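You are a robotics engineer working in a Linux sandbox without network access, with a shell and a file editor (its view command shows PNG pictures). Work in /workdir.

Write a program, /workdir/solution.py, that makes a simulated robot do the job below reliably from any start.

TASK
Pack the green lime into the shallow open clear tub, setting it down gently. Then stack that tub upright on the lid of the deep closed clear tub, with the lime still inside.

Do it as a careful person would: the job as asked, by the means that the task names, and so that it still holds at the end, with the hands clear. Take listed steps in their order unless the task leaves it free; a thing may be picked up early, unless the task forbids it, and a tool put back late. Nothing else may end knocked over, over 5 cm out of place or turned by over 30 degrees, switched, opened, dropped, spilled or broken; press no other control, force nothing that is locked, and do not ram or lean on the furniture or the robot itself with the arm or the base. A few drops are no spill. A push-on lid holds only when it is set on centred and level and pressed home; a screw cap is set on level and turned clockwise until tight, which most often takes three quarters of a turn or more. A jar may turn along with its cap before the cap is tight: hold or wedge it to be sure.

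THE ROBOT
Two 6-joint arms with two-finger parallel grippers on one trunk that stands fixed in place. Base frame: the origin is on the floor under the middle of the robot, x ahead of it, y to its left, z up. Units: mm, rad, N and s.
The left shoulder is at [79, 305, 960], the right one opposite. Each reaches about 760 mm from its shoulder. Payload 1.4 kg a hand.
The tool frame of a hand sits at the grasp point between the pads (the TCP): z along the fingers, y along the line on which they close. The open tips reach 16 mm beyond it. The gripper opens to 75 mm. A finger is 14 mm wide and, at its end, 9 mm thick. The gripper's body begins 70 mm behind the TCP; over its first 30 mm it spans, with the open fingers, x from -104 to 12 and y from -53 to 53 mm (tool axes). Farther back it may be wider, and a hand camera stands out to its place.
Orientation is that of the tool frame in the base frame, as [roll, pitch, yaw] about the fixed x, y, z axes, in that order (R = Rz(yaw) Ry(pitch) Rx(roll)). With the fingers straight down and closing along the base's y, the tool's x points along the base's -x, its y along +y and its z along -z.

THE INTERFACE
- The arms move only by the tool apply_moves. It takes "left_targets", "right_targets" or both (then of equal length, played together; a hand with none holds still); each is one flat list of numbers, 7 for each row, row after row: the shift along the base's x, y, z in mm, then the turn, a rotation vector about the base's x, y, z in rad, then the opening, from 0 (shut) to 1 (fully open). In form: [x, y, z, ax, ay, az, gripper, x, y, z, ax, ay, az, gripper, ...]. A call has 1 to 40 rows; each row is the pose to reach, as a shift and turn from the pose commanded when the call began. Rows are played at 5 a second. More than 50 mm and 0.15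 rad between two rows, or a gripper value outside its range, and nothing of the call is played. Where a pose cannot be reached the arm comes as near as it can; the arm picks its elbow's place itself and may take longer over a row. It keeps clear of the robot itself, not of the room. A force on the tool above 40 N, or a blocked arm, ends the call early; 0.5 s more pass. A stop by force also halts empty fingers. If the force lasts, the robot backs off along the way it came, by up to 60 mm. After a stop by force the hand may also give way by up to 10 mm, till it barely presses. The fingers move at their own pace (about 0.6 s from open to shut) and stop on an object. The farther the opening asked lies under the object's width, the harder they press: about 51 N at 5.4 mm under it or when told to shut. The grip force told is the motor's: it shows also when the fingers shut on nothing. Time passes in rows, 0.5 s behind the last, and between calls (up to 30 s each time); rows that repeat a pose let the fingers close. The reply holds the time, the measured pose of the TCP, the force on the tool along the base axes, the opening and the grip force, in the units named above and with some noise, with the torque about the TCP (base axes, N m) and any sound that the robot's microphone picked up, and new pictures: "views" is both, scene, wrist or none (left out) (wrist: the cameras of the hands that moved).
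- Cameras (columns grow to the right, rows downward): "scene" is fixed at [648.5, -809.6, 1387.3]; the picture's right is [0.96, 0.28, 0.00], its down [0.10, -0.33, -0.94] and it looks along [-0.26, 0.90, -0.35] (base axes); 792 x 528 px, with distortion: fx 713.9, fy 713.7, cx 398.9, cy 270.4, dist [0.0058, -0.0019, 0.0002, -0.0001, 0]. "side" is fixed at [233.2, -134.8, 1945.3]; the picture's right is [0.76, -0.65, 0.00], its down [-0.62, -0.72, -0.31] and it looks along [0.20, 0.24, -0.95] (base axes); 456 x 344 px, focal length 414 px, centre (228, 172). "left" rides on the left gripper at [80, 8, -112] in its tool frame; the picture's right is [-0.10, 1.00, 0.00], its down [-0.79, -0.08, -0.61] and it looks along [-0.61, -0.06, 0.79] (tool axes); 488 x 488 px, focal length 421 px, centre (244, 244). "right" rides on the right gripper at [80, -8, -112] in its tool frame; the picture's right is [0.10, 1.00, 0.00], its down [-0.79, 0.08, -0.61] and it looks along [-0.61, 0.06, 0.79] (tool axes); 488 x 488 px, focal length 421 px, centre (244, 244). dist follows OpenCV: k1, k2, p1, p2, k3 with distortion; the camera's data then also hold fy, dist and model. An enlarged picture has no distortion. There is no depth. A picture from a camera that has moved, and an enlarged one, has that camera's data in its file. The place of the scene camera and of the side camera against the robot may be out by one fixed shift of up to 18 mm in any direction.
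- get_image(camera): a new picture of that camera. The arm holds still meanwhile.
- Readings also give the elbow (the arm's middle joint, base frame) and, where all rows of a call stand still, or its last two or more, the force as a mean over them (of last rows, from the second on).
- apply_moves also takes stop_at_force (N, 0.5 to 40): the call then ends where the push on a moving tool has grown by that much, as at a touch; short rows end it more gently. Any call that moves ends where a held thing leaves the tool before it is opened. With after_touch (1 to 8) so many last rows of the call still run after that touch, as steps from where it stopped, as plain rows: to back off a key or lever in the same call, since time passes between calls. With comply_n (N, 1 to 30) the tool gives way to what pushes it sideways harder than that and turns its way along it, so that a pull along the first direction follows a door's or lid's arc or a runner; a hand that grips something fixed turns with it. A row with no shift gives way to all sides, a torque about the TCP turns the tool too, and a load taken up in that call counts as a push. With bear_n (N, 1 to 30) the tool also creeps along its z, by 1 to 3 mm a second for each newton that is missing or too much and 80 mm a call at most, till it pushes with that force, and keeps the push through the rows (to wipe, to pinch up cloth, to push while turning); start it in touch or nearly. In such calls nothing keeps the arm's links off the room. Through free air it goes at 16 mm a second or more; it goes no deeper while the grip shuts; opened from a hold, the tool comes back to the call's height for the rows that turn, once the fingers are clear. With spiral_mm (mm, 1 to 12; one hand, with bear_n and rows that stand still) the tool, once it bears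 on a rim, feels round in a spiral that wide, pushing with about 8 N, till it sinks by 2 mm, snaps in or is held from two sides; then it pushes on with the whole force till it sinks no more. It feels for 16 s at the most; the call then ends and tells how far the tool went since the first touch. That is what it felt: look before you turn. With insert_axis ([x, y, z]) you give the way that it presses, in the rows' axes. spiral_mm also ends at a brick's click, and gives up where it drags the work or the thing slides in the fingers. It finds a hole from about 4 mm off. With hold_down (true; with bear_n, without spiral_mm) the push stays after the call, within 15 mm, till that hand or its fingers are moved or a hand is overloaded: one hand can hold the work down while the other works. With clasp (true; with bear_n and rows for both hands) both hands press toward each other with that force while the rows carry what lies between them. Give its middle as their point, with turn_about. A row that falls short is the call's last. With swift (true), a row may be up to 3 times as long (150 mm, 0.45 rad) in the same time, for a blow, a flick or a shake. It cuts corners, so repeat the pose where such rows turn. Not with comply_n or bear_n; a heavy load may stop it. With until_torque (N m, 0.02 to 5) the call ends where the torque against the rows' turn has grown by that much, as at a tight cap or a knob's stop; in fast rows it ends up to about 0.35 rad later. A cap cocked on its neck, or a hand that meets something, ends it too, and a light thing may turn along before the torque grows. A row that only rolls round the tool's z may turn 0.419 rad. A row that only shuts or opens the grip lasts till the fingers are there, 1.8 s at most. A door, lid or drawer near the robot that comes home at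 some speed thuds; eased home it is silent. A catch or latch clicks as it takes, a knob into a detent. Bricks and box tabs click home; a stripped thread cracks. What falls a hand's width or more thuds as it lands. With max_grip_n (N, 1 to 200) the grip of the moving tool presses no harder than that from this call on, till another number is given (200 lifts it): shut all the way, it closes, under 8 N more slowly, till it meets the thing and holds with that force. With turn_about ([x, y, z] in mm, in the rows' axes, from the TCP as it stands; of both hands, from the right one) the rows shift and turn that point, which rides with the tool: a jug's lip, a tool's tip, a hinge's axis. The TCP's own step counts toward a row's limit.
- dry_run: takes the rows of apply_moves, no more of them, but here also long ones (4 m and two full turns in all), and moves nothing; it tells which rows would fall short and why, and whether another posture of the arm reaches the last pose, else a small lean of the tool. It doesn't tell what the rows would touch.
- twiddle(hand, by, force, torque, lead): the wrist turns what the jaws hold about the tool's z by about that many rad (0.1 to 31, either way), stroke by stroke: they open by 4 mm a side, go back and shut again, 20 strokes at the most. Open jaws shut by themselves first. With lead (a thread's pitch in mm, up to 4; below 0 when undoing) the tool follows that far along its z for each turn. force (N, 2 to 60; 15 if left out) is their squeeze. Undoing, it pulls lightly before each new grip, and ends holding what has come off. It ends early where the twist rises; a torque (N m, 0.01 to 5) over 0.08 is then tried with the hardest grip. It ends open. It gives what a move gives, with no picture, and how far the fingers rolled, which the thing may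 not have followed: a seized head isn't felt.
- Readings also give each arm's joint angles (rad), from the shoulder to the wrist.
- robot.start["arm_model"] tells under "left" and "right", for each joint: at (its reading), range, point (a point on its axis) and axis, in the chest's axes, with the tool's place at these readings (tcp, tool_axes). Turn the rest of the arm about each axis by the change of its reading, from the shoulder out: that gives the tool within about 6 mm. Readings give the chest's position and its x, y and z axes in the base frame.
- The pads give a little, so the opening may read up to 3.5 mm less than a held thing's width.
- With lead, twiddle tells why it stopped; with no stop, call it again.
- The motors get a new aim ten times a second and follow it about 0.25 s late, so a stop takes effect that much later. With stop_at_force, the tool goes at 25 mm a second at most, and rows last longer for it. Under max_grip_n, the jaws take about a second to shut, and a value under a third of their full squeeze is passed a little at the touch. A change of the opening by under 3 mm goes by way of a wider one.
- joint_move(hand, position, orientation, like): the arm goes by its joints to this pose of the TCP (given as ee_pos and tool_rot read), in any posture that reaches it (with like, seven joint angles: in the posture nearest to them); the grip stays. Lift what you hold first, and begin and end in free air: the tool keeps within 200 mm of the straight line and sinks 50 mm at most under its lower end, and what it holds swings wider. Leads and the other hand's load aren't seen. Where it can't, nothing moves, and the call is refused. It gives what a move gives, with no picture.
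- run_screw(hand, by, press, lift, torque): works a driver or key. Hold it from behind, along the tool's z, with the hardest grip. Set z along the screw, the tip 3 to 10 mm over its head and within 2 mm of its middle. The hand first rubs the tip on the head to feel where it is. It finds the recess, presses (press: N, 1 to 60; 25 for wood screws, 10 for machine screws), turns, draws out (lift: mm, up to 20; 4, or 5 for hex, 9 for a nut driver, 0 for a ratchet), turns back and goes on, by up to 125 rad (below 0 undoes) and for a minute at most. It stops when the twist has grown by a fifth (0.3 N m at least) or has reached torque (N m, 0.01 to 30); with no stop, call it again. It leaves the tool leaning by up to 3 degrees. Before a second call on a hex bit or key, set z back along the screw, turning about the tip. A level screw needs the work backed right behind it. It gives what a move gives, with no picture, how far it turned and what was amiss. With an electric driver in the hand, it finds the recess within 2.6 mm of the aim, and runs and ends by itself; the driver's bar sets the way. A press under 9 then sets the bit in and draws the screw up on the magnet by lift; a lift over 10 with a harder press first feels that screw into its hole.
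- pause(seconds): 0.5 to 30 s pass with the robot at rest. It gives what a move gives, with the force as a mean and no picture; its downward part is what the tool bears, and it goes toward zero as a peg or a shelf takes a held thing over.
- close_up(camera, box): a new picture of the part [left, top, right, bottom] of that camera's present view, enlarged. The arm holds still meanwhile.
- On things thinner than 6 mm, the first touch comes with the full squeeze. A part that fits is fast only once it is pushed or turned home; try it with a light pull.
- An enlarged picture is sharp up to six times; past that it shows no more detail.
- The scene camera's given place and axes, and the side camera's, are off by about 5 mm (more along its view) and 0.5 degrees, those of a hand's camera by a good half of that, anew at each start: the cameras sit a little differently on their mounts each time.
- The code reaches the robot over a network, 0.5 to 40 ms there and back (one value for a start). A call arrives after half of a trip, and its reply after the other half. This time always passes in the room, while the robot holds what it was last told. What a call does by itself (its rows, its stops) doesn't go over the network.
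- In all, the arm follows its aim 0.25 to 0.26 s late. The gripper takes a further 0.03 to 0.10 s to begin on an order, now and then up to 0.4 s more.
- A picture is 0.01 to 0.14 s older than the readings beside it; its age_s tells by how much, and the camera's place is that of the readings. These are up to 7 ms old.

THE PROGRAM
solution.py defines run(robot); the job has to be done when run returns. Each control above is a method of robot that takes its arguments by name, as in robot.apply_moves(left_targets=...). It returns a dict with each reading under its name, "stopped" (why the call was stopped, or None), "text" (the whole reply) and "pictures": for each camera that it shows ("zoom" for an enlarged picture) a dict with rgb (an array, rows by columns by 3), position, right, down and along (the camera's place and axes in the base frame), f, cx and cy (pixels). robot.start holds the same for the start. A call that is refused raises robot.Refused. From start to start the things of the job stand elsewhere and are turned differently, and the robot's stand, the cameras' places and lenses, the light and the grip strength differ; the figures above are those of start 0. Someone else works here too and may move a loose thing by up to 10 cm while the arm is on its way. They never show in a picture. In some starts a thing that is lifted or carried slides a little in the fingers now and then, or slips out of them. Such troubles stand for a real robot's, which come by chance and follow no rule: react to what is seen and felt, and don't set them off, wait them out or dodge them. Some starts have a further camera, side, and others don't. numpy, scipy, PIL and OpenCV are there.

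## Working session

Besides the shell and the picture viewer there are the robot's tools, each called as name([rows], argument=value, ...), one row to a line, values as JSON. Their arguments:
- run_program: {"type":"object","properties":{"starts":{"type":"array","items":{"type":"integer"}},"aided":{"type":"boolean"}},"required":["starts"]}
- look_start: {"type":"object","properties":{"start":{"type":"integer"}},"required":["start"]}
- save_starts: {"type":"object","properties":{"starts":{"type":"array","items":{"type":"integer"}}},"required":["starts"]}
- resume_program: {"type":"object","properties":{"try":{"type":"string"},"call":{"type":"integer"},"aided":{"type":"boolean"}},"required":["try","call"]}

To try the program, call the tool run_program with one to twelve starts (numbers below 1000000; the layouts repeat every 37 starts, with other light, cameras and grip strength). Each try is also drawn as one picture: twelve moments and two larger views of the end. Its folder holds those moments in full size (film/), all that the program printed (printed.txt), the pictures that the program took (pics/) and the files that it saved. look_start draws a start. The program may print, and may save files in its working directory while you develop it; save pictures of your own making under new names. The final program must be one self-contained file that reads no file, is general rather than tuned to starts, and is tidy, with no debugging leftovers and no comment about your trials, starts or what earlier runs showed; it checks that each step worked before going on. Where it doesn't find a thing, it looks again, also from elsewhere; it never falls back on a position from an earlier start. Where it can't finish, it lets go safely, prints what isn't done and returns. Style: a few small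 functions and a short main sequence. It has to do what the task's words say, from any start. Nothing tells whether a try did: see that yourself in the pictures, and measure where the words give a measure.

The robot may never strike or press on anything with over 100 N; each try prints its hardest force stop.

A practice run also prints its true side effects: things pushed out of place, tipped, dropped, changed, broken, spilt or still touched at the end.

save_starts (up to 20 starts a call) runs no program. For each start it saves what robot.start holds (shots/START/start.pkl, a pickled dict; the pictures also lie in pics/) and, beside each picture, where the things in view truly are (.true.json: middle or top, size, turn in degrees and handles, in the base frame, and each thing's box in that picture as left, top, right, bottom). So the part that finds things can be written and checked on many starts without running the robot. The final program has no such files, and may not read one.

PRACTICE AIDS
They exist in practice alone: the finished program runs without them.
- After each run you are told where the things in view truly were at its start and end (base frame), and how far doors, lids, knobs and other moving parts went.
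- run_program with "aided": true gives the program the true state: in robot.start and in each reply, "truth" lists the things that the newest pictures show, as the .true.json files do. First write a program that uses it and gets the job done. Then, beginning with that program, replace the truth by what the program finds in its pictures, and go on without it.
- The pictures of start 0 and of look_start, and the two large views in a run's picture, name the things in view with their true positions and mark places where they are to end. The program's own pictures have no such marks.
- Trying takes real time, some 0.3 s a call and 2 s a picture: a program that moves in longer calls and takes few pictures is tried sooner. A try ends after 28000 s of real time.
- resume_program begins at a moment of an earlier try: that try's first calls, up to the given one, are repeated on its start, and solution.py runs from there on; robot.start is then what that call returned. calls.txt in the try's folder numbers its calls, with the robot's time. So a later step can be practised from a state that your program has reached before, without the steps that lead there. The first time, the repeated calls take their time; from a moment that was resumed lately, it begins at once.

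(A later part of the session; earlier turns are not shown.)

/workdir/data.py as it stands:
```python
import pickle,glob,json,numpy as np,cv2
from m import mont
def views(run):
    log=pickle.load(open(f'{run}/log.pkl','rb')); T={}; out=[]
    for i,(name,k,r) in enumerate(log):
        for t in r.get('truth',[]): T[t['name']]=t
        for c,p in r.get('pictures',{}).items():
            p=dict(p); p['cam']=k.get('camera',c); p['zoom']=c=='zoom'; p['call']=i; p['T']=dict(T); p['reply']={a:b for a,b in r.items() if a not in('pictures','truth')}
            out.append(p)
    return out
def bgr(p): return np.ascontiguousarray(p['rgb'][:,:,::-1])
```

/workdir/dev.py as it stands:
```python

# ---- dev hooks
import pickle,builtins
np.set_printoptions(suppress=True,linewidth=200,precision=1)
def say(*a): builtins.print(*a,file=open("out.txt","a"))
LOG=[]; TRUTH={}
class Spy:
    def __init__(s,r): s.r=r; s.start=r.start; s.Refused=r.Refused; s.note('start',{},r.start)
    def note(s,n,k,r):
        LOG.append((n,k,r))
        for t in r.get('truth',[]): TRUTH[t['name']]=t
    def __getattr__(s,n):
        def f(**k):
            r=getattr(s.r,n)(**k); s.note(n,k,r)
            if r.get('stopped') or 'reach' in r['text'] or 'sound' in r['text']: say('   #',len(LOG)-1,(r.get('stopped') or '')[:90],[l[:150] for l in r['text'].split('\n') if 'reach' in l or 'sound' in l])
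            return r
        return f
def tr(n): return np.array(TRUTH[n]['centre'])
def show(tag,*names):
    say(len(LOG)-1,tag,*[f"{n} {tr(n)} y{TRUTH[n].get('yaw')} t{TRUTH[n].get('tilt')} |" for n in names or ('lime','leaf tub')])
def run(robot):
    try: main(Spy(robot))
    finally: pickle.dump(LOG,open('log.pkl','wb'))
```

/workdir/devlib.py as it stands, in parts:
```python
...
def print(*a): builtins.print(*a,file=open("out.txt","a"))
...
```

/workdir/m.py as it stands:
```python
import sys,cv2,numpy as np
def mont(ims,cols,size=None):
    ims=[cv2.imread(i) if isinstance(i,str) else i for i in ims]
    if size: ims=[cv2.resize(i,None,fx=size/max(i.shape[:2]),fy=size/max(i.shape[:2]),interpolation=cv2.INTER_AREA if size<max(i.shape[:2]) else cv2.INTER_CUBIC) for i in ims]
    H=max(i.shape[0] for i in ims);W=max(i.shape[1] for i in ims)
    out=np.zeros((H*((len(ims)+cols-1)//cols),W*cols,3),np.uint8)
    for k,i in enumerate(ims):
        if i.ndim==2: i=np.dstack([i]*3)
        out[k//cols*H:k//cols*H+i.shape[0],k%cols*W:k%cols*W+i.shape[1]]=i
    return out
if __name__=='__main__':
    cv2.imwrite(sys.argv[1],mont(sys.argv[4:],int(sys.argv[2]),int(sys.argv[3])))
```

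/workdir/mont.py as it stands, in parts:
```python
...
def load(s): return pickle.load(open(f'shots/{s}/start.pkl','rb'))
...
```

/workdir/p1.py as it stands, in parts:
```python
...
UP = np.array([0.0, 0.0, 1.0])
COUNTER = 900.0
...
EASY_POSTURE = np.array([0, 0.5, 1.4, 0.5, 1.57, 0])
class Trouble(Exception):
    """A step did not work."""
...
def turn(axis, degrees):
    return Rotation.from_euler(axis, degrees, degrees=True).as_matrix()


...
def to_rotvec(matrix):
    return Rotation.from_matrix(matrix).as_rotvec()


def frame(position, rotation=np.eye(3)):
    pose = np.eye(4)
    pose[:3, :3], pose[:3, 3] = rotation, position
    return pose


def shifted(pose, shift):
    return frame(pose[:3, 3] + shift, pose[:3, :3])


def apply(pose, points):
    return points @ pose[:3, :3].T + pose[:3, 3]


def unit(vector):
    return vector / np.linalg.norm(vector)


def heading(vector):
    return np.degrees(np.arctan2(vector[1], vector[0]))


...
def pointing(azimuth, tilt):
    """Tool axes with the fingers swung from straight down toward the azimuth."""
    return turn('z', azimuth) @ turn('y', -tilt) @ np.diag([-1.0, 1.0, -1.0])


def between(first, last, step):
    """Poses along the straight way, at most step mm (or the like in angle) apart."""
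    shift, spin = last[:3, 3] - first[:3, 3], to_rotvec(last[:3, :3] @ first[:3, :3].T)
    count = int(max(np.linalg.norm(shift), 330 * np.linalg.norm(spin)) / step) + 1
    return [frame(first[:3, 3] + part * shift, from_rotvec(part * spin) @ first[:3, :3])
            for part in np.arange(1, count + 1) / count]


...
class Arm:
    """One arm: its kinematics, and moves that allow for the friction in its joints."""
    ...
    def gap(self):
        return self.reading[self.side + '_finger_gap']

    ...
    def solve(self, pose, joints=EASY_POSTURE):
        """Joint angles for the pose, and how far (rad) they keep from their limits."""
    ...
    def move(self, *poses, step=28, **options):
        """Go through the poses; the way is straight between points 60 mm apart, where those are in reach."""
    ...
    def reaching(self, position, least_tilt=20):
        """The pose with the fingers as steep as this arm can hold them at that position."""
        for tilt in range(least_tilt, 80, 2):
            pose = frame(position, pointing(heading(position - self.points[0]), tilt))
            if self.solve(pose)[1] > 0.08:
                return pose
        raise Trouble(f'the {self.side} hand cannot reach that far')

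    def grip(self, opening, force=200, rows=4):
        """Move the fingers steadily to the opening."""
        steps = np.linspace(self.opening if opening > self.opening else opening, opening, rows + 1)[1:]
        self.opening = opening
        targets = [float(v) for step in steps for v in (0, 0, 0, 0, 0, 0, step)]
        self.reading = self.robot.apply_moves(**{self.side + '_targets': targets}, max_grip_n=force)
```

```bash
cd /workdir; cat > p3.py <<'E'
# ---------------------------------------------------------------- planning

TUB_HALF = np.array([88.0, 81.0])      # both tubs, over the rim
TUB_HEIGHT, LID_HEIGHT = 65.0, 115.0   # the shallow tub; the deep one up to the handle of its lid
WALL_LEAN = 16                         # degrees: fingers leaning so across the wall hold the tub without sag
# Balls (x, y, z, radius in tool axes) that stand for the gripper's body, its camera and the wrist.
HAND = np.array([(x, y, -82, 14) for x in (0, -92) for y in (-42, 0, 42)]
                + [(30, 0, -128, 10), (55, 0, -126, 10), (86, 0, -124, 24), (-44, 0, -150, 45), (-44, 0, -220, 45)])
FINGERS = np.array([(x, y, z, 12) for x, z in ((0, 4), (0, -35), (-35, -35)) for y in (-24, 24)])
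TUB_SHELL = np.array([(x * (78 - inset), y * (71 - inset), z, 10) for inset, z in ((0, 55), (16, 10))
                      for x, y in ((1, 0), (1, .6), (.9, .9), (.6, 1), (0, 1)) for x in (x, -x) for y in (y, -y)])


def clearance(pose, balls, tub, height):
    """The least distance from balls that ride on the pose to the box round a tub."""
    local = apply(np.linalg.inv(tub) @ pose, balls[:, :3])
    outside = np.c_[np.abs(local[:, :2]) - TUB_HALF + 25, local[:, 2] - height]
    sideways = np.linalg.norm(np.maximum(outside[:, :2], 0), axis=1) - 25
    apart = np.hypot(np.maximum(sideways, 0), np.maximum(outside[:, 2], 0))
    return (apart - balls[:, 3]).min()


def wall_grips():
    """Tool poses, in the shallow tub's own axes, that pinch the middle of one of its walls."""
    for wall in range(4):
        rim = frame(np.zeros(3), turn('z', 90 * wall)) @ frame([0, TUB_HALF[1 - wall % 2] - 6, TUB_HEIGHT - 1])
        for azimuth in (0, 180):
            for tilt in range(-20, 60, 5):
                grip = rim @ frame(np.zeros(3), turn('x', -WALL_LEAN) @ pointing(azimuth, tilt))
                grip = grip @ frame([0, 0, 24 / np.cos(np.radians(tilt))])
                if clearance(grip, HAND, np.eye(4), TUB_HEIGHT) > 3:
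                    yield grip


def carry_route(tub, goal, pull):
    """Poses of the tub: just off the ground, high enough for the lid and pulled nearer, and over the goal."""
    height = max(goal[2, 3], tub[2, 3]) + 25 - tub[2, 3]
    return [shifted(tub, 25 * UP), shifted(tub, np.r_[pull, height]), shifted(goal, 25 * UP)]


def plan_carry(arm, tub, goals, deep):
    """The best grip and route to take the shallow tub to one of the goals, or None."""
    def margin(poses, joints=EASY_POSTURE):
        worst = 1.0
        for pose in poses:
            joints, room = arm.solve(pose, joints)
            free = min(clearance(pose, np.vstack([HAND, FINGERS]), deep, LID_HEIGHT),
                       (apply(pose, HAND[:, :3])[:, 2] - HAND[:, 3]).min() - COUNTER)
            worst = min(worst, room / 0.25, (free - 5) / 25)
            if worst < 0.1:
                break
        return worst

    plans = []
    for grip in wall_grips():
        pick = margin([tub @ grip, tub @ grip @ frame([0, 0, -70]), shifted(tub, 25 * UP) @ grip])
        for goal in goals if pick >= 0.1 else []:
            place = margin([goal @ grip, goal @ grip @ frame([0, 0, -60]), shifted(goal, 25 * UP) @ grip])
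            for pull in ((0, 0), (-30, 0), (-25, 25), (-60, 0), (-50, 50), (-90, 20)) if place >= 0.1 else []:
                route = carry_route(tub, goal, pull)
                way = between(route[0], route[1], 40) + between(route[1], route[2], 80)
                if min(clearance(pose, TUB_SHELL, deep, LID_HEIGHT) for pose in way) < 10:
                    continue
                room = min(pick, place, margin([pose @ grip for pose in way]))
                swing = np.linalg.norm(to_rotvec(goal[:3, :3] @ tub[:3, :3].T))
                if room >= 0.1:
                    plans.append((room - 0.15 * swing - np.hypot(*pull) / 300, grip, route, goal))
                if room >= 0.6:
                    break
    return max(plans, key=lambda plan: plan[0]) if plans else None


E
cat > tp.py <<'E'
import pickle,glob,json,time,types,sys
exec(open('p1.py').read()+open('p3.py').read())
np.set_printoptions(suppress=True,linewidth=200,precision=1)
def truth(s):
    T={}
    for f in glob.glob(f'shots/{s}/pics/*.true.json'):
        j=json.load(open(f)); j=j if isinstance(j,list) else j.get('things',j)
        for t in j: T[t['name']]=t
    return T
if __name__=='__main__':
  for s in range(37):
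    T=truth(s); st=pickle.load(open(f'shots/{s}/start.pkl','rb')); left=Arm(types.SimpleNamespace(start=st),'left')
    tub=frame(np.r_[T['leaf tub']['centre'][:2],900],turn('z',T['leaf tub']['yaw'])); deep=frame(np.r_[T['clear tub']['centre'][:2],900],turn('z',-90))
    t0=time.time(); p=plan_carry(left,tub,[deep@frame([0,0,115],turn('z',90*k)) for k in range(4)],deep)
    if p is None: print(s,None); continue
    sc,g,route,goal=p; G=goal@g
    print(s,round(sc,2),'grip at goal',(G-goal)[:3,3].round(),'tilt',round(np.degrees(np.arccos(-G[2,2]))),'az',round(heading(G[:3,2])),'pull',(route[1]-tub)[:2,3],'swing',np.degrees(to_rotvec(goal[:3,:3]@tub[:3,:3].T))[2].round(),round(time.time()-t0,1))
E
python tp.py
```

```text
0 0.63 grip at goal [29. 75. 41.] tilt 52 az -13 pull [0. 0.] swing 10.0 2.2
1 0.54 grip at goal [29. 68. 41.] tilt 52 az -13 pull [0. 0.] swing -23.0 2.5
2 0.38 grip at goal [29. 75. 41.] tilt 52 az -13 pull [-50.  50.] swing 14.0 2.0
3 0.58 grip at goal [29. 75. 41.] tilt 52 az -13 pull [0. 0.] swing -28.0 2.4
4 0.55 grip at goal [29. 68. 41.] tilt 52 az -13 pull [0. 0.] swing -20.0 2.0
5 0.54 grip at goal [29. 68. 41.] tilt 52 az -13 pull [0. 0.] swing -24.0 2.3
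6 0.56 grip at goal [29. 68. 41.] tilt 52 az -13 pull [0. 0.] swing -14.0 2.4
7 0.57 grip at goal [29. 68. 41.] tilt 52 az -13 pull [0. 0.] swing -12.0 2.4
8 0.51 grip at goal [ 29. -75.  41.] tilt 52 az 13 pull [0. 0.] swing 53.0 2.8
9 0.28 grip at goal [ 34. -75.  41.] tilt 57 az 11 pull [0. 0.] swing 84.0 1.7
10 0.44 grip at goal [ 29. -75.  41.] tilt 52 az 13 pull [0. 0.] swing 81.0 1.8
11 0.31 grip at goal [34. 68. 41.] tilt 57 az -11 pull [-30.   0.] swing 34.0 2.6
12 0.53 grip at goal [ 29. -75.  41.] tilt 52 az 13 pull [0. 0.] swing 45.0 2.5
13 0.46 grip at goal [ 29. -75.  41.] tilt 52 az 13 pull [0. 0.] swing 74.0 1.5
14 0.59 grip at goal [29. 68. 41.] tilt 52 az -13 pull [0. 0.] swing 4.0 2.2
15 0.43 grip at goal [29. 75. 41.] tilt 52 az -13 pull [-60.   0.] swing 7.0 2.0
16 0.52 grip at goal [29. 75. 41.] tilt 52 az -13 pull [-30.   0.] swing -14.0 2.3
17 0.44 grip at goal [29. 75. 41.] tilt 52 az -13 pull [-30.   0.] swing 42.0 3.1
18 0.49 grip at goal [34. 75. 41.] tilt 57 az -11 pull [0. 0.] swing 5.0 1.9
19 0.31 grip at goal [29. 75. 41.] tilt 52 az -13 pull [-50.  50.] swing -39.0 2.4
20 0.57 grip at goal [29. 75. 41.] tilt 52 az -13 pull [0. 0.] swing -30.0 2.1
21 None
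22 0.54 grip at goal [ 29. -68.  41.] tilt 52 az 13 pull [0. 0.] swing 24.0 2.5
23 0.61 grip at goal [29. 75. 41.] tilt 52 az -13 pull [0. 0.] swing 17.0 2.6
24 0.64 grip at goal [29. 75. 41.] tilt 52 az -13 pull [0. 0.] swing -4.0 2.5
25 0.56 grip at goal [29. 75. 41.] tilt 52 az -13 pull [0. 0.] swing -36.0 2.6
26 0.32 grip at goal [ 29. -75.  41.] tilt 52 az 13 pull [-50.  50.] swing 37.0 2.2
27 0.64 grip at goal [29. 75. 41.] tilt 52 az -13 pull [0. 0.] swing 5.0 3.0
28 0.63 grip at goal [ 29. -75.  41.] tilt 52 az 13 pull [0. 0.] swing 7.0 3.2
29 0.59 grip at goal [29. 68. 41.] tilt 52 az -13 pull [0. 0.] swing -2.0 3.9
30 0.56 grip at goal [29. 68. 41.] tilt 52 az -13 pull [0. 0.] swing -14.0 3.0
31 0.3 grip at goal [ 34. -75.  41.] tilt 57 az 11 pull [-25.  25.] swing 34.0 2.3
32 0.38 grip at goal [34. 68. 41.] tilt 57 az -11 pull [-25.  25.] swing -1.0 3.8
33 0.57 grip at goal [29. 68. 41.] tilt 52 az -13 pull [0. 0.] swing 9.0 4.8
34 0.63 grip at goal [29. 75. 41.] tilt 52 az -13 pull [0. 0.] swing 8.0 4.9
35 0.57 grip at goal [29. 68. 41.] tilt 52 az -13 pull [0. 0.] swing -10.0 4.3
36 0.32 grip at goal [34. 68. 41.] tilt 57 az -11 pull [-30.   0.] swing 17.0 3.8
```

```bash
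cd /workdir; cat >> p3.py <<'E'
def viewpoint(arm, target, distance, azimuth=None, tilt=50, off_axis=23):
    """A pose, high over the counter, from which the hand's camera sees the target clear of the fingers."""
    if azimuth is None:
        azimuth = heading(target - arm.points[0])
    options = [(a, t, r) for a in range(-40, 41, 10) for t in range(-10, 26, 5) for r in range(-60, 61, 20)]
    for aside, flatter, roll in sorted(options, key=lambda o: abs(o[0]) + 1.5 * abs(o[1]) + abs(o[2]) / 5):
        sight = pointing(azimuth + aside, tilt + flatter)
        axes = sight @ turn('z', roll) @ turn('y', off_axis)
        pose = frame(target - distance * sight[:, 2] - axes @ [80, 0, -112], axes)
        if pose[2, 3] > COUNTER + 110 and pose[0, 3] > 250 and arm.solve(pose)[1] > 0.1:
            return pose
    raise Trouble(f'the {arm.side} hand cannot get a view')


E
cat > tv.py <<'E'
from tp import *
st=pickle.load(open(f'shots/0/start.pkl','rb')); left,right=[Arm(types.SimpleNamespace(start=st),h) for h in('left','right')]
def d(arm,t,*a,**k):
    t=np.array(t,float)
    try: P=viewpoint(arm,t,*a,**k)
    except Trouble: print(t,None); return
    c=apply(P,np.array([80,0,-112.])); v=t-c
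    print(arm.side,t,a,'tcp',P[:3,3].round(),'cam',c.round(),'az',round(heading(v)),'tilt',round(np.degrees(np.arccos(-unit(v)[2]))),arm.solve(P)[0])
for D in [(490,230),(490,330),(590,230),(590,330)]:
    for dist in (420,500): d(right,[*D,1000],dist,90,65)
for D in [(490,230),(590,330)]: d(left,[*D,970],330)
d(left,[540,280,950],450,tilt=40)
d(right,[540,-280,920],450,tilt=40)
d(right,[540,0,920],450,tilt=40)
for C in [(465,92),(602,27),(531,-163)]:
    d(left,[*C,930],300); d(right,[*C,930],300,off_axis=19)
E
python tv.py
```

```text
right [ 490.  230. 1000.] (420, 90, 65) tcp [ 471.  -19. 1141.] cam [ 490. -151. 1177.] az 90 tilt 65 [ 0.5  0.4  0.9  1.1  1.1 -1.4]
right [ 490.  230. 1000.] (500, 90, 65) tcp [ 471.  -92. 1175.] cam [ 490. -223. 1211.] az 90 tilt 65 [ 0.3  0.4  0.7  1.4  0.9 -1.6]
right [ 490.  330. 1000.] (420, 90, 65) tcp [ 464.   77. 1134.] cam [ 490.  -51. 1177.] az 90 tilt 65 [ 0.7  0.4  1.1  0.7  1.2 -1.5]
right [ 490.  330. 1000.] (500, 90, 65) tcp [ 464.    5. 1168.] cam [ 490. -123. 1211.] az 90 tilt 65 [ 0.6  0.3  1.1  0.9  1.1 -1.6]
right [ 590.  230. 1000.] (420, 90, 65) tcp [ 564.  -23. 1134.] cam [ 590. -151. 1177.] az 90 tilt 65 [ 0.4  0.6  0.8  1.   1.  -1.7]
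right [ 590.  230. 1000.] (500, 90, 65) tcp [ 564.  -95. 1168.] cam [ 590. -223. 1211.] az 90 tilt 65 [ 0.2  0.6  0.5  1.3  0.9 -1.9]
right [ 590.  330. 1000.] (420, 90, 65) tcp [ 564.   67. 1112.] cam [ 590.  -65. 1144.] az 90 tilt 70 [ 0.6  0.7  0.8  0.7  1.  -1.6]
right [ 590.  330. 1000.] (500, 90, 65) tcp [ 564.   -8. 1139.] cam [ 590. -140. 1171.] az 90 tilt 70 [ 0.4  0.6  0.9  0.8  0.9 -1.7]
left [490. 230. 970.] (330,) tcp [ 361.  251. 1119.] cam [ 240.  271. 1182.] az -9 tilt 50 [ 0.2 -0.   1.3  1.4  1.6 -0. ]
left [590. 330. 970.] (330,) tcp [ 447.  322. 1107.] cam [ 320.  315. 1159.] az 3 tilt 55 [-0.1  0.2  1.1  1.2  1.6 -0. ]
left [540. 280. 950.] (450,) tcp [ 282.  291. 1134.] cam [ 151.  296. 1175.] az -2 tilt 60 [ 0.  -0.4  1.6  1.3  1.6 -0. ]
right [ 540. -280.  920.] (450,) tcp [ 299. -290. 1126.] cam [ 172. -295. 1178.] az 2 tilt 55 [ 0.  -0.3  1.5  1.4  1.6  0. ]
right [540.   0. 920.] (450,) tcp [ 335. -128. 1126.] cam [ 227. -195. 1178.] az 32 tilt 55 [ 0.6 -0.   1.3  1.3  1.6  0. ]
left [465.  92. 930.] (300,) tcp [ 369.  141. 1059.] cam [ 261.  197. 1123.] az -27 tilt 50 [ 0.5  0.1  1.5  1.1  1.6 -0. ]
right [465.  92. 930.] (300,) tcp [ 391.   20. 1068.] cam [ 300.  -68. 1123.] az 44 tilt 50 [0.8 0.5 0.9 1.2 1.6 0. ]
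left [602.  27. 930.] (300,) tcp [ 496.   80. 1049.] cam [ 383.  138. 1102.] az -27 tilt 55 [ 0.5  0.6  0.8  1.2  1.6 -0. ]
right [602.  27. 930.] (300,) tcp [ 503.  -32. 1058.] cam [ 392. -100. 1102.] az 31 tilt 55 [0.5 0.7 0.7 1.2 1.6 0. ]
left [ 531. -163.  930.] (300,) tcp [ 466.  -62. 1048.] cam [ 367.   -2. 1123.] az -45 tilt 50 [0.5 0.8 0.6 1.2 1.1 0.8]
right [ 531. -163.  930.] (300,) tcp [ 432. -192. 1068.] cam [ 310. -227. 1123.] az 16 tilt 50 [0.3 0.2 1.4 1.1 1.6 0. ]
```

```bash
cd /workdir; cat > e6.py <<'E'
def main(robot):
    left,right=Arm(robot,'left'),Arm(robot,'right')
    def see(tag):
        robot.get_image(camera='side'); show(tag)
    def pic(a,tag):
        r=robot.get_image(camera=a.side); LOG[-1][1]['tag']=tag
    def park(a): a.move(frame([300,1.1*a.points[0,1],1110],pointing(0,38)))
    def tubpose(n,z=900): return frame(np.r_[tr(n)[:2],z],turn('z',TRUTH[n]['yaw']))
    for a in (left,right):
        p=a.pose[:3,3]
        if p[2]<1000: a.move(frame([min(p[0],300),p[1],1020],pointing(heading(p-a.points[0]),14)))
        park(a)
    see('start')
    left.move(viewpoint(left,np.array([540,280,950.]),400)); pic(left,'survey deep')
    left.move(viewpoint(left,tr('clear tub')+20*UP,340)); pic(left,'deep'); park(left)
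    right.move(viewpoint(right,np.array([540,0,930.]),400)); pic(right,'survey tub')
    right.move(viewpoint(right,np.array([540,-280,920.]),400)); pic(right,'survey lime')
    L=tr('lime'); C=tr('leaf tub')
    right.move(viewpoint(right,L,260)); pic(right,'lime')
    P=right.reaching(L,30); right.move(P@frame([0,0,-60])); pic(right,'lime near'); L=tr('lime'); P=right.reaching(L,30); right.move(P,step=12); pic(right,'lime at')
    right.grip(0,20,6); right.move(right.reaching(L+110*UP)); pic(right,'lime held'); C=tr('leaf tub')
    right.move(viewpoint(right,C,300,off_axis=18)); pic(right,'tub past lime'); C=tr('leaf tub')
    P=right.reaching(np.r_[C[:2],950],30); R=P[:3,:3]
    right.move(right.reaching(np.r_[C[:2],1010]-20*R[:,2]*[1,1,0])); pic(right,'tub hover'); right.move(P); see('over'); off=tr('lime')-right.pose[:3,3]
    right.move(frame(np.r_[C[:2],922]-off,R),step=5); see(f'touch {right.pose[2,3]-922+off[2]:.1f}')
    right.grip(1); see('open')
    right.move(right.reaching(np.r_[C[:2],1020]-40*R[:,2])); right.move(viewpoint(right,C,320)); pic(right,'tub with lime'); park(right)
    left.move(viewpoint(left,tr('leaf tub'),300)); pic(left,'tub left')
    tub,deep=tubpose('leaf tub'),tubpose('clear tub')
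    _,grip,route,goal=plan_carry(left,tub,[deep@frame([0,0,115],turn('z',90*k)) for k in range(4)],deep)
    G=tub@grip; pre=G@frame([0,0,-70]); left.opening=.55
    left.move(left.reaching(np.r_[pre[:2,3],1060]),pre); pic(left,'pregrasp'); left.move(G,step=12); left.grip(0,200,5); see(f'grip {left.gap}')
    left.move(route[0]@grip,step=8); see(f'lift {left.gap}'); pic(left,'lifted')
    left.move(route[1]@grip,route[2]@grip,step=18); see(f'over {left.gap}')
    right.move(viewpoint(right,deep[:3,3]+100*UP,470,90,65)); pic(right,'observe')
    robot.close_up(camera='right',box=[100,0,400,300])
    for dx in DX[int(tr('tub lid')[0]+tr('tub lid')[1])//50%2]:
        see('before')
        com=tr('leaf tub')*.67+tr('lime')*.33
        P=shifted(left.pose,np.r_[(deep[:3,3]-com)[:2]+[dx,0],1047.5+6-tr('leaf tub')[2]]); left.move(P); see('hover'); pic(right,'observe low')
        com=tr('leaf tub')*.67+tr('lime')*.33
        P=shifted(P,np.r_[(deep[:3,3]-com)[:2]+[dx,0],1047.5-5-tr('leaf tub')[2]]); left.move(P,step=4); see(f'down {dx} lag {left.pose[2,3]-P[2,3]:.1f}')
        left.grip(.5,200,8); see('released'); pic(right,'released')
        if TRUTH['leaf tub']['tilt']>3: break
        left.grip(0,200,5); left.move(shifted(P,20*UP),step=6)
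    left.move(left.pose@frame([0,0,-70]),step=12); park(left); see('end'); pic(right,'end')
DX=[(0,5,9,13,17),(0,-5,-9,-13,-17)]
E
cat p1.py p3.py dev.py e6.py > solution.py
```

```text
(no output)
```

run_program(starts=[0,1,8,9], aided=true)

```text
start 0: the program ran to its end; ended at 108 s after 87 calls; force stops 0; side effects: none; picture: runs/010_start0/film.png
truly, at the start (base frame, mm): lime middle [526.0, -174.0, 923.0], turned -54.0 degrees; leaf tub middle [557.0, -4.0, 932.0], turned 80.0 degrees; tub lid middle [490.0, 280.0, 1006.0], turned -90.0 degrees; clear tub middle [490.0, 280.0, 950.0], turned -90.0 degrees; chicory leaf middle [453.0, 620.0, 907.0], turned -88.0 degrees; baking drawer middle [527.0, 572.0, 731.0], slid to 0.0 (shut 0.0, open 380.0); chicory leaf middle [533.0, 620.0, 906.0], turned -88.0 degrees; sponge middle [665.0, -470.0, 916.0]; hard cheese middle [666.0, -202.0, 918.0], turned -75.0 degrees; chicory leaf middle [493.0, 761.0, 906.0], turned -88.0 degrees; cloth drawer middle [527.0, 38.0, 731.0], slid to 0.0 (shut 0.0, open 380.0); tin drawer middle [527.0, 572.0, 559.0], slid to 0.0 (shut 0.0, open 380.0)
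truly, at the end (base frame, mm): lime middle [467.0, 257.0, 1039.0], turned -24.0 degrees; leaf tub middle [473.0, 283.0, 1046.0], turned 86.0 degrees; tub lid middle [490.0, 280.0, 1006.0], turned -90.0 degrees; clear tub middle [490.0, 280.0, 950.0], turned -90.0 degrees; dial middle [700.0, -80.0, 948.0], turned to 0.0 degrees (shut 0.0, open 355.0); kitchen timer middle [700.0, -80.0, 917.0], turned -90.0 degrees; hard cheese middle [666.0, -202.0, 918.0], turned -75.0 degrees; chicory leaf middle [453.0, 620.0, 907.0], turned -88.0 degrees; stewed tomato middle [773.0, 43.0, 915.0], turned -63.0 degrees; stewed tomato middle [796.0, 5.0, 916.0], turned 0.0 degrees; tomato dish middle [795.0, 30.0, 916.0], turned -90.0 degrees; stewed tomato middle [817.0, 43.0, 917.0], turned 148.0 degrees; chicory leaf middle [533.0, 620.0, 906.0], turned -88.0 degrees; cloth drawer middle [527.0, 38.0, 731.0], slid to 0.0 (shut 0.0, open 380.0)
truly, parts that move: baking drawer slides from 0 (shut) to 380 (open) mm: 0 at the start, 0 to 0 on the way, 0 at the end; cloth drawer slides from 0 (shut) to 380 (open) mm: 0 at the start, 0 to 0 on the way, 0 at the end; tin drawer slides from 0 (shut) to 380 (open) mm: 0 at the start, 0 to 0 on the way, 0 at the end; dial turns from 0 (shut) to 355 (open) degrees: 0 at the start, 0 to 0 on the way, 0 at the end

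start 1: the program ran to its end; ended at 113 s after 87 calls; force stops 0; side effects: lime broken; picture: runs/010_start1/film.png
truly, at the start (base frame, mm): lime middle [593.0, -360.0, 923.0], turned -12.0 degrees; leaf tub middle [517.0, -55.0, 932.0], turned -157.0 degrees; tub lid middle [540.0, 280.0, 1006.0], turned -90.0 degrees; clear tub middle [540.0, 280.0, 950.0], turned -90.0 degrees; cloth drawer middle [577.0, 38.0, 731.0], slid to 0.0 (shut 0.0, open 380.0); baking drawer middle [577.0, 572.0, 731.0], slid to 0.0 (shut 0.0, open 380.0); hard cheese middle [716.0, -202.0, 918.0], turned -75.0 degrees; sponge middle [715.0, -470.0, 916.0]
truly, at the end (base frame, mm): lime middle [557.0, 270.0, 1040.0], turned 2.0 degrees; leaf tub middle [556.0, 285.0, 1046.0], turned 179.0 degrees; tub lid middle [540.0, 280.0, 1006.0], turned -90.0 degrees; dial middle [750.0, -80.0, 948.0], turned to 0.0 degrees (shut 0.0, open 355.0); clear tub middle [540.0, 280.0, 950.0], turned -90.0 degrees; kitchen timer middle [750.0, -80.0, 917.0], turned -90.0 degrees; hard cheese middle [716.0, -202.0, 918.0], turned -75.0 degrees; stewed tomato middle [823.0, 43.0, 915.0], turned -63.0 degrees; stewed tomato middle [846.0, 5.0, 916.0], turned 0.0 degrees; tomato dish middle [845.0, 30.0, 916.0], turned -90.0 degrees; cloth drawer middle [577.0, 38.0, 731.0], slid to 0.0 (shut 0.0, open 380.0); stewed tomato middle [867.0, 43.0, 917.0], turned 148.0 degrees; chicory leaf middle [503.0, 620.0, 907.0], turned -88.0 degrees
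truly, parts that move: cloth drawer slides from 0 (shut) to 380 (open) mm: 0 at the start, 0 to 0 on the way, 0 at the end; baking drawer slides from 0 (shut) to 380 (open) mm: 0 at the start, 0 to 0 on the way, 0 at the end; dial turns from 0 (shut) to 355 (open) degrees: 0 at the start, 0 to 0 on the way, 0 at the end

start 8: the program ran to its end; ended at 108 s after 87 calls; force stops 0; side effects: lime broken; picture: runs/010_start8/film.png
truly, at the start (base frame, mm): lime middle [576.0, -260.0, 923.0], turned -32.0 degrees; leaf tub middle [519.0, -14.0, 932.0], turned 37.0 degrees; tub lid middle [540.0, 330.0, 1006.0], turned -90.0 degrees; clear tub middle [540.0, 330.0, 950.0], turned -90.0 degrees; cloth drawer middle [577.0, 88.0, 731.0], slid to 0.0 (shut 0.0, open 380.0); sponge middle [715.0, -420.0, 916.0]; chicory leaf middle [503.0, 670.0, 907.0], turned -88.0 degrees; hard cheese middle [716.0, -152.0, 918.0], turned -75.0 degrees; baking drawer middle [577.0, 622.0, 731.0], slid to 0.0 (shut 0.0, open 380.0)
truly, at the end (base frame, mm): lime middle [526.0, 331.0, 1041.0], turned 49.0 degrees; leaf tub middle [526.0, 330.0, 1046.0], turned 90.0 degrees; tub lid middle [540.0, 330.0, 1006.0], turned -90.0 degrees; clear tub middle [540.0, 330.0, 950.0], turned -90.0 degrees; dial middle [750.0, -30.0, 948.0], turned to 0.0 degrees (shut 0.0, open 355.0); kitchen timer middle [750.0, -30.0, 917.0], turned -90.0 degrees; hard cheese middle [716.0, -152.0, 918.0], turned -75.0 degrees; stewed tomato middle [823.0, 93.0, 915.0], turned -63.0 degrees; stewed tomato middle [846.0, 55.0, 916.0], turned 0.0 degrees; tomato dish middle [845.0, 80.0, 916.0], turned -90.0 degrees; stewed tomato middle [867.0, 93.0, 917.0], turned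 148.0 degrees; cloth drawer middle [577.0, 88.0, 731.0], slid to 0.0 (shut 0.0, open 380.0)
truly, parts that move: cloth drawer slides from 0 (shut) to 380 (open) mm: 0 at the start, 0 to 0 on the way, 0 at the end; baking drawer slides from 0 (shut) to 380 (open) mm: 0 at the start, 0 to 0 on the way, 0 at the end; dial turns from 0 (shut) to 355 (open) degrees: 0 at the start, 0 to 0 on the way, 0 at the end

start 9: the program ran to its end; ended at 110 s after 77 calls; force stops 0; side effects: lime broken; picture: runs/010_start9/film.png
truly, at the start (base frame, mm): lime middle [669.0, -288.0, 923.0], turned -126.0 degrees; leaf tub middle [522.0, 22.0, 932.0], turned -174.0 degrees; tub lid middle [590.0, 230.0, 1006.0], turned -90.0 degrees; clear tub middle [590.0, 230.0, 950.0], turned -90.0 degrees; chicory leaf middle [553.0, 570.0, 907.0], turned -88.0 degrees; baking drawer middle [627.0, 522.0, 731.0], slid to 0.0 (shut 0.0, open 380.0); chicory leaf middle [633.0, 570.0, 906.0], turned -88.0 degrees
truly, at the end (base frame, mm): lime middle [606.0, 223.0, 1041.0], turned -7.0 degrees; leaf tub middle [602.0, 238.0, 1047.0], turned -90.0 degrees; tub lid middle [590.0, 230.0, 1006.0], turned -90.0 degrees; dial middle [800.0, -130.0, 948.0], turned to 0.0 degrees (shut 0.0, open 355.0); kitchen timer middle [800.0, -130.0, 917.0], turned -90.0 degrees; clear tub middle [590.0, 230.0, 950.0], turned -90.0 degrees; hard cheese middle [766.0, -252.0, 918.0], turned -75.0 degrees; stewed tomato middle [873.0, -7.0, 915.0], turned -63.0 degrees; stewed tomato middle [896.0, -45.0, 916.0], turned 0.0 degrees; chicory leaf middle [553.0, 570.0, 907.0], turned -88.0 degrees; tomato dish middle [895.0, -20.0, 916.0], turned -90.0 degrees;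 stewed tomato middle [917.0, -7.0, 917.0], turned 148.0 degrees; cloth drawer middle [627.0, -12.0, 731.0], slid to 0.0 (shut 0.0, open 380.0)
truly, parts that move: baking drawer slides from 0 (shut) to 380 (open) mm: 0 at the start, 0 to 0 on the way, 0 at the end; dial turns from 0 (shut) to 355 (open) degrees: 0 at the start, 0 to 0 on the way, 0 at the end; cloth drawer slides from 0 (shut) to 380 (open) mm: 0 at the start, 0 to 0 on the way, 0 at the end
```

```bash
cd /workdir; for d in runs/010*; do echo $d; grep -v "before\|start" $d/out.txt; done
```

```text
runs/010_start0
29 over lime [563.  -3. 949.] y-38.0 t4 | leaf tub [557.  -4. 932.] y80.0 t0 |
31 touch 5.7 lime [557.  -5. 928.] y-37.0 t5 | leaf tub [557.  -4. 932.] y80.0 t0 |
33 open lime [559. -16. 928.] y-35.0 t16 | leaf tub [557. -10. 932.] y82.0 t0 |
44 grip 12.9 lime [552. -30. 927.] y-34.0 t31 | leaf tub [552. -17. 933.] y79.0 t0 |
46 lift 12.9 lime [544. -25. 932.] y-34.0 t32 | leaf tub [544. -12. 937.] y79.0 t4 |
49 over 12.9 lime [ 482.  266. 1055.] y-26.0 t33 | leaf tub [ 480.  279. 1061.] y87.0 t3 |
55 hover lime [ 493.  272. 1049.] y-26.0 t33 | leaf tub [ 491.  284. 1055.] y87.0 t3 |
58 down 0 lag 6.4 lime [ 493.  272. 1042.] y-25.0 t33 | leaf tub [ 491.  285. 1048.] y87.0 t2 |
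60 released lime [ 493.  273. 1042.] y-26.0 t31 | leaf tub [ 491.  286. 1047.] y87.0 t2 |
66 hover lime [ 482.  271. 1046.] y-27.0 t32 | leaf tub [ 481.  283. 1052.] y86.0 t6 |
69 down -5 lag 4.2 lime [ 492.  270. 1042.] y-27.0 t32 | leaf tub [ 490.  283. 1048.] y86.0 t5 |
71 released lime [ 492.  269. 1042.] y-26.0 t31 | leaf tub [ 490.  282. 1048.] y87.0 t2 |
77 hover lime [ 483.  272. 1048.] y-26.0 t33 | leaf tub [ 481.  284. 1054.] y87.0 t4 |
80 down -9 lag 8.3 lime [ 483.  270. 1043.] y-26.0 t33 | leaf tub [ 481.  282. 1049.] y86.0 t3 |
82 released lime [ 467.  257. 1039.] y-24.0 t71 | leaf tub [ 473.  283. 1046.] y86.0 t9 |
86 end lime [ 467.  257. 1039.] y-24.0 t71 | leaf tub [ 473.  283. 1046.] y86.0 t9 |
runs/010_start1
29 over lime [518. -64. 955.] y23.0 t2 | leaf tub [517. -55. 932.] y-157.0 t0 |
31 touch 9.5 lime [518. -57. 927.] y23.0 t2 | leaf tub [520. -52. 932.] y-158.0 t0 |
33 open lime [527. -65. 927.] y28.0 t32 | leaf tub [519. -52. 932.] y-156.0 t0 |
44 grip 13.1 lime [525. -67. 927.] y27.0 t32 | leaf tub [517. -53. 933.] y-158.0 t0 |
46 lift 13.1 lime [517. -62. 931.] y27.0 t35 | leaf tub [510. -48. 937.] y-158.0 t3 |
49 over 13.1 lime [ 548.  263. 1075.] y4.0 t31 | leaf tub [ 546.  279. 1081.] y179.0 t1 |
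55 hover lime [ 539.  268. 1047.] y4.0 t31 | leaf tub [ 537.  283. 1052.] y179.0 t1 |
58 down 0 lag 3.8 lime [ 542.  270. 1042.] y3.0 t31 | leaf tub [ 540.  286. 1048.] y179.0 t2 |
60 released lime [ 544.  269. 1042.] y2.0 t33 | leaf tub [ 543.  285. 1047.] y177.0 t2 |
66 hover lime [ 546.  273. 1047.] y4.0 t36 | leaf tub [ 545.  288. 1053.] y179.0 t6 |
69 down 5 lag 4.4 lime [ 547.  267. 1042.] y4.0 t35 | leaf tub [ 546.  283. 1048.] y178.0 t5 |
71 released lime [ 547.  265. 1042.] y2.0 t33 | leaf tub [ 545.  280. 1047.] y177.0 t2 |
77 hover lime [ 549.  273. 1043.] y3.0 t37 | leaf tub [ 548.  287. 1050.] y179.0 t6 |
80 down 9 lag 3.4 lime [ 554.  273. 1042.] y3.0 t36 | leaf tub [ 553.  287. 1048.] y179.0 t6 |
82 released lime [ 557.  270. 1040.] y2.0 t36 | leaf tub [ 556.  285. 1046.] y179.0 t9 |
86 end lime [ 557.  270. 1040.] y2.0 t36 | leaf tub [ 556.  285. 1046.] y179.0 t9 |
runs/010_start8
29 over lime [518. -10. 939.] y-5.0 t1 | leaf tub [519. -14. 932.] y37.0 t0 |
31 touch 4.0 lime [521. -13. 927.] y-5.0 t1 | leaf tub [519. -14. 932.] y37.0 t0 |
33 open lime [521. -13. 927.] y-5.0 t0 | leaf tub [519. -14. 932.] y37.0 t0 |
44 grip 13.1 lime [515. -18. 927.] y-4.0 t0 | leaf tub [514. -18. 933.] y38.0 t0 |
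46 lift 13.1 lime [507. -10. 932.] y-4.0 t3 | leaf tub [506. -11. 937.] y38.0 t4 |
49 over 13.1 lime [ 538.  321. 1072.] y48.0 t1 | leaf tub [ 538.  320. 1077.] y90.0 t1 |
55 hover lime [ 539.  331. 1045.] y49.0 t1 | leaf tub [ 538.  330. 1051.] y91.0 t1 |
58 down 0 lag 3.1 lime [ 542.  331. 1043.] y49.0 t1 | leaf tub [ 541.  330. 1048.] y91.0 t1 |
   # 59  ["left hand out of reach, approached as far as the arm can: row 1 (row 1: the arm can't take that pose from this posture; short by 0.0 mm and 0.052 rad)"]
60 released lime [ 541.  331. 1043.] y49.0 t1 | leaf tub [ 541.  330. 1048.] y91.0 t1 |
66 hover lime [ 534.  331. 1046.] y49.0 t3 | leaf tub [ 533.  330. 1051.] y91.0 t3 |
69 down -5 lag 4.0 lime [ 538.  332. 1043.] y48.0 t2 | leaf tub [ 538.  331. 1048.] y90.0 t2 |
71 released lime [ 537.  331. 1042.] y48.0 t2 | leaf tub [ 536.  330. 1047.] y90.0 t2 |
77 hover lime [ 532.  330. 1047.] y48.0 t2 | leaf tub [ 532.  330. 1053.] y90.0 t1 |
80 down -9 lag 4.2 lime [ 531.  331. 1042.] y48.0 t3 | leaf tub [ 531.  330. 1047.] y90.0 t2 |
82 released lime [ 526.  331. 1041.] y49.0 t13 | leaf tub [ 526.  330. 1046.] y90.0 t10 |
86 end lime [ 526.  331. 1041.] y49.0 t13 | leaf tub [ 526.  330. 1046.] y90.0 t10 |
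runs/010_start9
29 over lime [522.  22. 944.] y-94.0 t8 | leaf tub [522.  22. 932.] y-174.0 t0 |
31 touch 6.7 lime [523.  22. 928.] y-94.0 t8 | leaf tub [522.  22. 932.] y-174.0 t0 |
33 open lime [509.  16. 927.] y-90.0 t30 | leaf tub [522.  22. 932.] y-175.0 t0 |
44 grip 13.0 lime [505.  16. 927.] y-90.0 t30 | leaf tub [519.  22. 933.] y-174.0 t0 |
46 lift 13.0 lime [493.  22. 934.] y-91.0 t27 | leaf tub [507.  28. 939.] y-174.0 t4 |
50 over 13.0 lime [ 599.  214. 1064.] y-6.0 t29 | leaf tub [ 594.  227. 1069.] y-90.0 t1 |
56 hover lime [ 594.  220. 1043.] y-6.0 t29 | leaf tub [ 590.  234. 1048.] y-90.0 t1 |
59 down 0 lag 4.9 lime [ 591.  222. 1048.] y-6.0 t29 | leaf tub [ 586.  236. 1053.] y-90.0 t1 |
61 released lime [ 590.  227. 1042.] y-5.0 t30 | leaf tub [ 585.  241. 1047.] y-89.0 t2 |
67 hover lime [ 597.  221. 1043.] y-5.0 t30 | leaf tub [ 592.  235. 1048.] y-89.0 t2 |
70 down 5 lag 1.3 lime [ 599.  221. 1043.] y-6.0 t29 | leaf tub [ 595.  235. 1048.] y-90.0 t1 |
72 released lime [ 606.  223. 1041.] y-7.0 t34 | leaf tub [ 602.  238. 1047.] y-90.0 t11 |
76 end lime [ 606.  223. 1041.] y-7.0 t34 | leaf tub [ 602.  238. 1047.] y-90.0 t11 |
```

```bash
cd /workdir; cat > t.py <<'E'
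from data import *
for s in (0,1,8,9):
    log=pickle.load(open(f'runs/010_start{s}/log.pkl','rb'))
    print(s,[(i,r['right_finger_gap'],r['right_grasp_force']) for i,(n,k,r) in enumerate(log) if 19<i<35 and n=='apply_moves'],'left',log[43][2].get('left_grasp_force'))
ims=[]
for s in (0,1,8,9):
    log=pickle.load(open(f'runs/010_start{s}/log.pkl','rb'))
    for n,k,r in log:
        if n=='close_up': ims.append(bgr(r['pictures']['zoom']))
    ims.append([bgr(r['pictures']['right']) for n,k,r in log if k.get('tag')=='observe low'][0])
cv2.imwrite('my/a.png',mont(ims[::2]+ims[1::2],4))
E
python t.py
```

```text
0 [(21, 50.7, 19.0), (22, 50.7, 18.7), (24, 50.7, 18.3), (26, 50.7, 18.9), (28, 50.7, 18.7), (30, 50.7, 18.7), (32, 74.4, 0.1), (34, 74.4, 0.0)] left 50.7
1 [(21, 43.8, 16.6), (22, 43.8, 15.9), (24, 43.8, 16.0), (26, 43.8, 16.2), (28, 43.8, 16.1), (30, 43.8, 16.3), (32, 74.9, 0.1), (34, 75.1, 0.1)] left 49.6
8 [(21, 50.6, 19.0), (22, 50.6, 18.8), (24, 50.1, 17.9), (26, 50.1, 17.6), (28, 50.1, 17.8), (30, 50.1, 17.4), (32, 74.7, 0.1), (34, 74.7, 0.1)] left 50.8
9 [(21, 49.4, 17.3), (22, 49.4, 17.4), (24, 49.4, 17.2), (26, 49.4, 17.4), (28, 49.4, 17.2), (30, 49.4, 17.1), (32, 74.9, 0.1), (34, 74.9, 0.0)] left 52.0
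```

View /workdir/my/a.png

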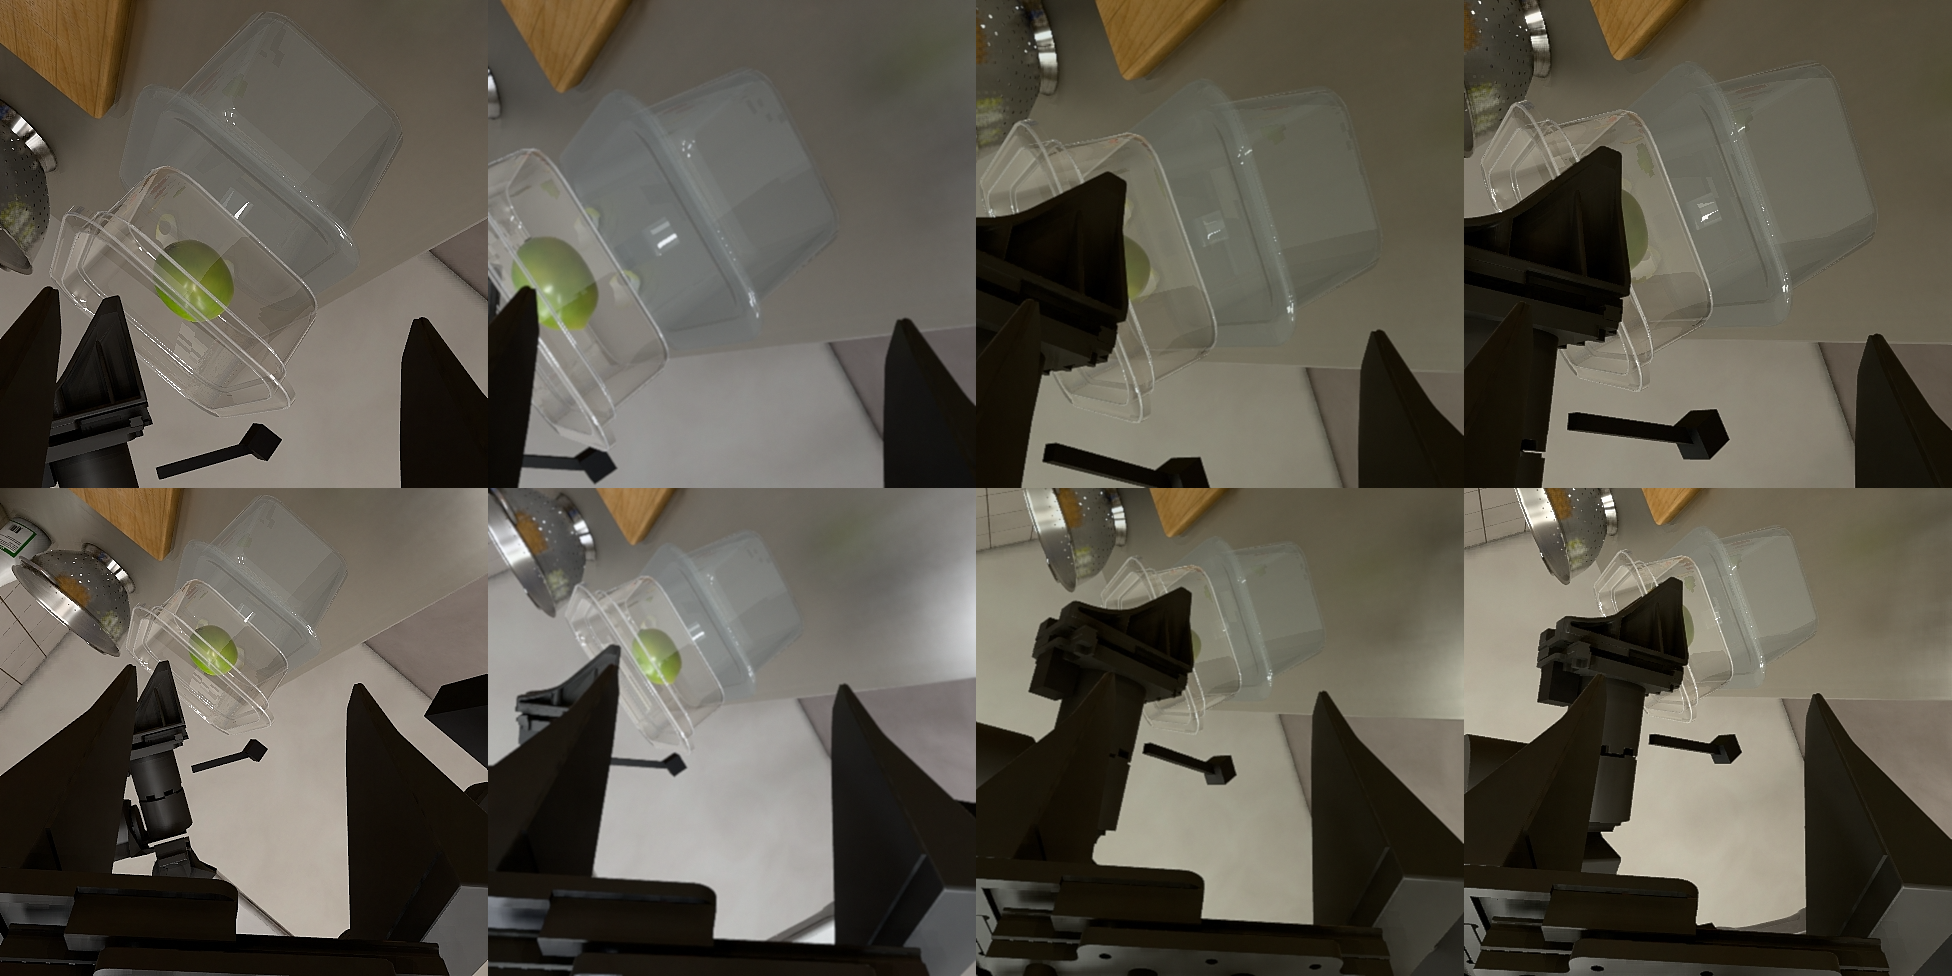

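```bash
cd /workdir; python - <<'E'
s=open('p1.py').read()
a=s.index("    def grip(self")
s=s[:a]+'''    def grip(self, gap, rows=5, **options):
        """Shut the fingers (gap 0), or open them steadily to the gap."""
        self.opening = gap / 75
        steps = np.linspace(min(self.gap / 75, self.opening), self.opening, rows + 1)[1:]
        targets = [float(v) for step in steps for v in (0, 0, 0, 0, 0, 0, step)]
        self.reading = self.robot.apply_moves(**{self.side + '_targets': targets}, **options)


'''
open('p1.py','w').write(s)
s=open('e6.py').read()
s=s.replace("right.grip(0,20,6)","right.grip(0,7,max_grip_n=12)").replace("right.grip(1)","right.grip(75,8)").replace("left.grip(0,200,5)","left.grip(0)").replace("left.grip(.5,200,8)","left.grip(38,8)")
s=s.replace("DX=[(0,5,9,13,17),(0,-5,-9,-13,-17)]","DX=[(0,),(0,)]").replace("        left.grip(0); left.move(shifted(P,20*UP),step=6)\n","")
s=s.replace("left.grip(38,8); see('released'); pic(right,'released')","left.grip(38,8); see('released'); pic(right,'released'); robot.close_up(camera='right',box=[70,0,410,340])").replace("box=[100,0,400,300]","box=[70,0,410,340]")
s=s.replace("pic(right,'observe low')","pic(right,'observe low'); robot.close_up(camera='right',box=[70,0,410,340])")
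open('e6.py','w').write(s)
s=open('p3.py').read()
s=s.replace("plans.append((room - 0.15 * swing - np.hypot(*pull) / 300, grip, route, goal))","hides_lime = (goal @ grip)[1, 3] < goal[1, 3]\n                    plans.append((room - 0.15 * swing - np.hypot(*pull) / 300 - 0.3 * hides_lime, grip, route, goal))")
s=s.replace("+ 25 - tub[2, 3]","+ 35 - tub[2, 3]").replace("shifted(goal, 25 * UP)","shifted(goal, 35 * UP)").replace("shifted(tub, 25 * UP)","shifted(tub, 35 * UP)")
open('p3.py','w').write(s)
E
python tp.py | awk '{print $1,$2,$6,$7,$8,$9,$10,$11,$12}' | paste - - - ; cat p1.py p3.py dev.py e6.py > solution.py
```

```text
0 0.57 [29. 75. 41.] tilt 52 az -13	1 0.54 [29. 68. 41.] tilt 52 az -13	2 0.38 [29. 75. 41.] tilt 52 az -13
3 0.58 [29. 75. 41.] tilt 52 az -13	4 0.55 [29. 68. 41.] tilt 52 az -13	5 0.54 [29. 68. 41.] tilt 52 az -13
6 0.56 [29. 68. 41.] tilt 52 az -13	7 0.57 [29. 68. 41.] tilt 52 az -13	8 0.5 [29. 68. 41.] tilt 52 az -13
9 -0.02 [ 34. -75. 41.] tilt 57 az	10 0.21 [34. 68. 41.] tilt 57 az -11	11 0.31 [34. 68. 41.] tilt 57 az -11
12 0.36 [29. 68. 41.] tilt 52 az -13	13 0.16 [ 29. -75. 41.] tilt 52 az	14 0.49 [34. 68. 41.] tilt 57 az -11
15 0.43 [29. 75. 41.] tilt 52 az -13	16 0.5 [29. 75. 41.] tilt 52 az -13	17 0.41 [29. 75. 41.] tilt 52 az -13
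18 0.49 [34. 75. 41.] tilt 57 az -11	19 0.2 [29. 75. 41.] tilt 52 az -13	20 0.57 [29. 75. 41.] tilt 52 az -13
21 None       	22 0.24 [ 29. -68. 41.] tilt 52 az	23 0.61 [29. 75. 41.] tilt 52 az -13
24 0.64 [29. 75. 41.] tilt 52 az -13	25 0.56 [29. 75. 41.] tilt 52 az -13	26 0.02 [ 29. -75. 41.] tilt 52 az
27 0.64 [29. 75. 41.] tilt 52 az -13	28 0.33 [ 29. -75. 41.] tilt 52 az	29 0.5 [34. 68. 41.] tilt 57 az -11
30 0.56 [29. 68. 41.] tilt 52 az -13	31 -0.09 [ 34. -75. 41.] tilt 57 az	32 0.36 [29. 68. 41.] tilt 52 az -13
33 0.57 [29. 68. 41.] tilt 52 az -13	34 0.63 [29. 75. 41.] tilt 52 az -13	35 0.48 [34. 68. 41.] tilt 57 az -11
36 0.32 [34. 68. 41.] tilt 57 az -11		
```

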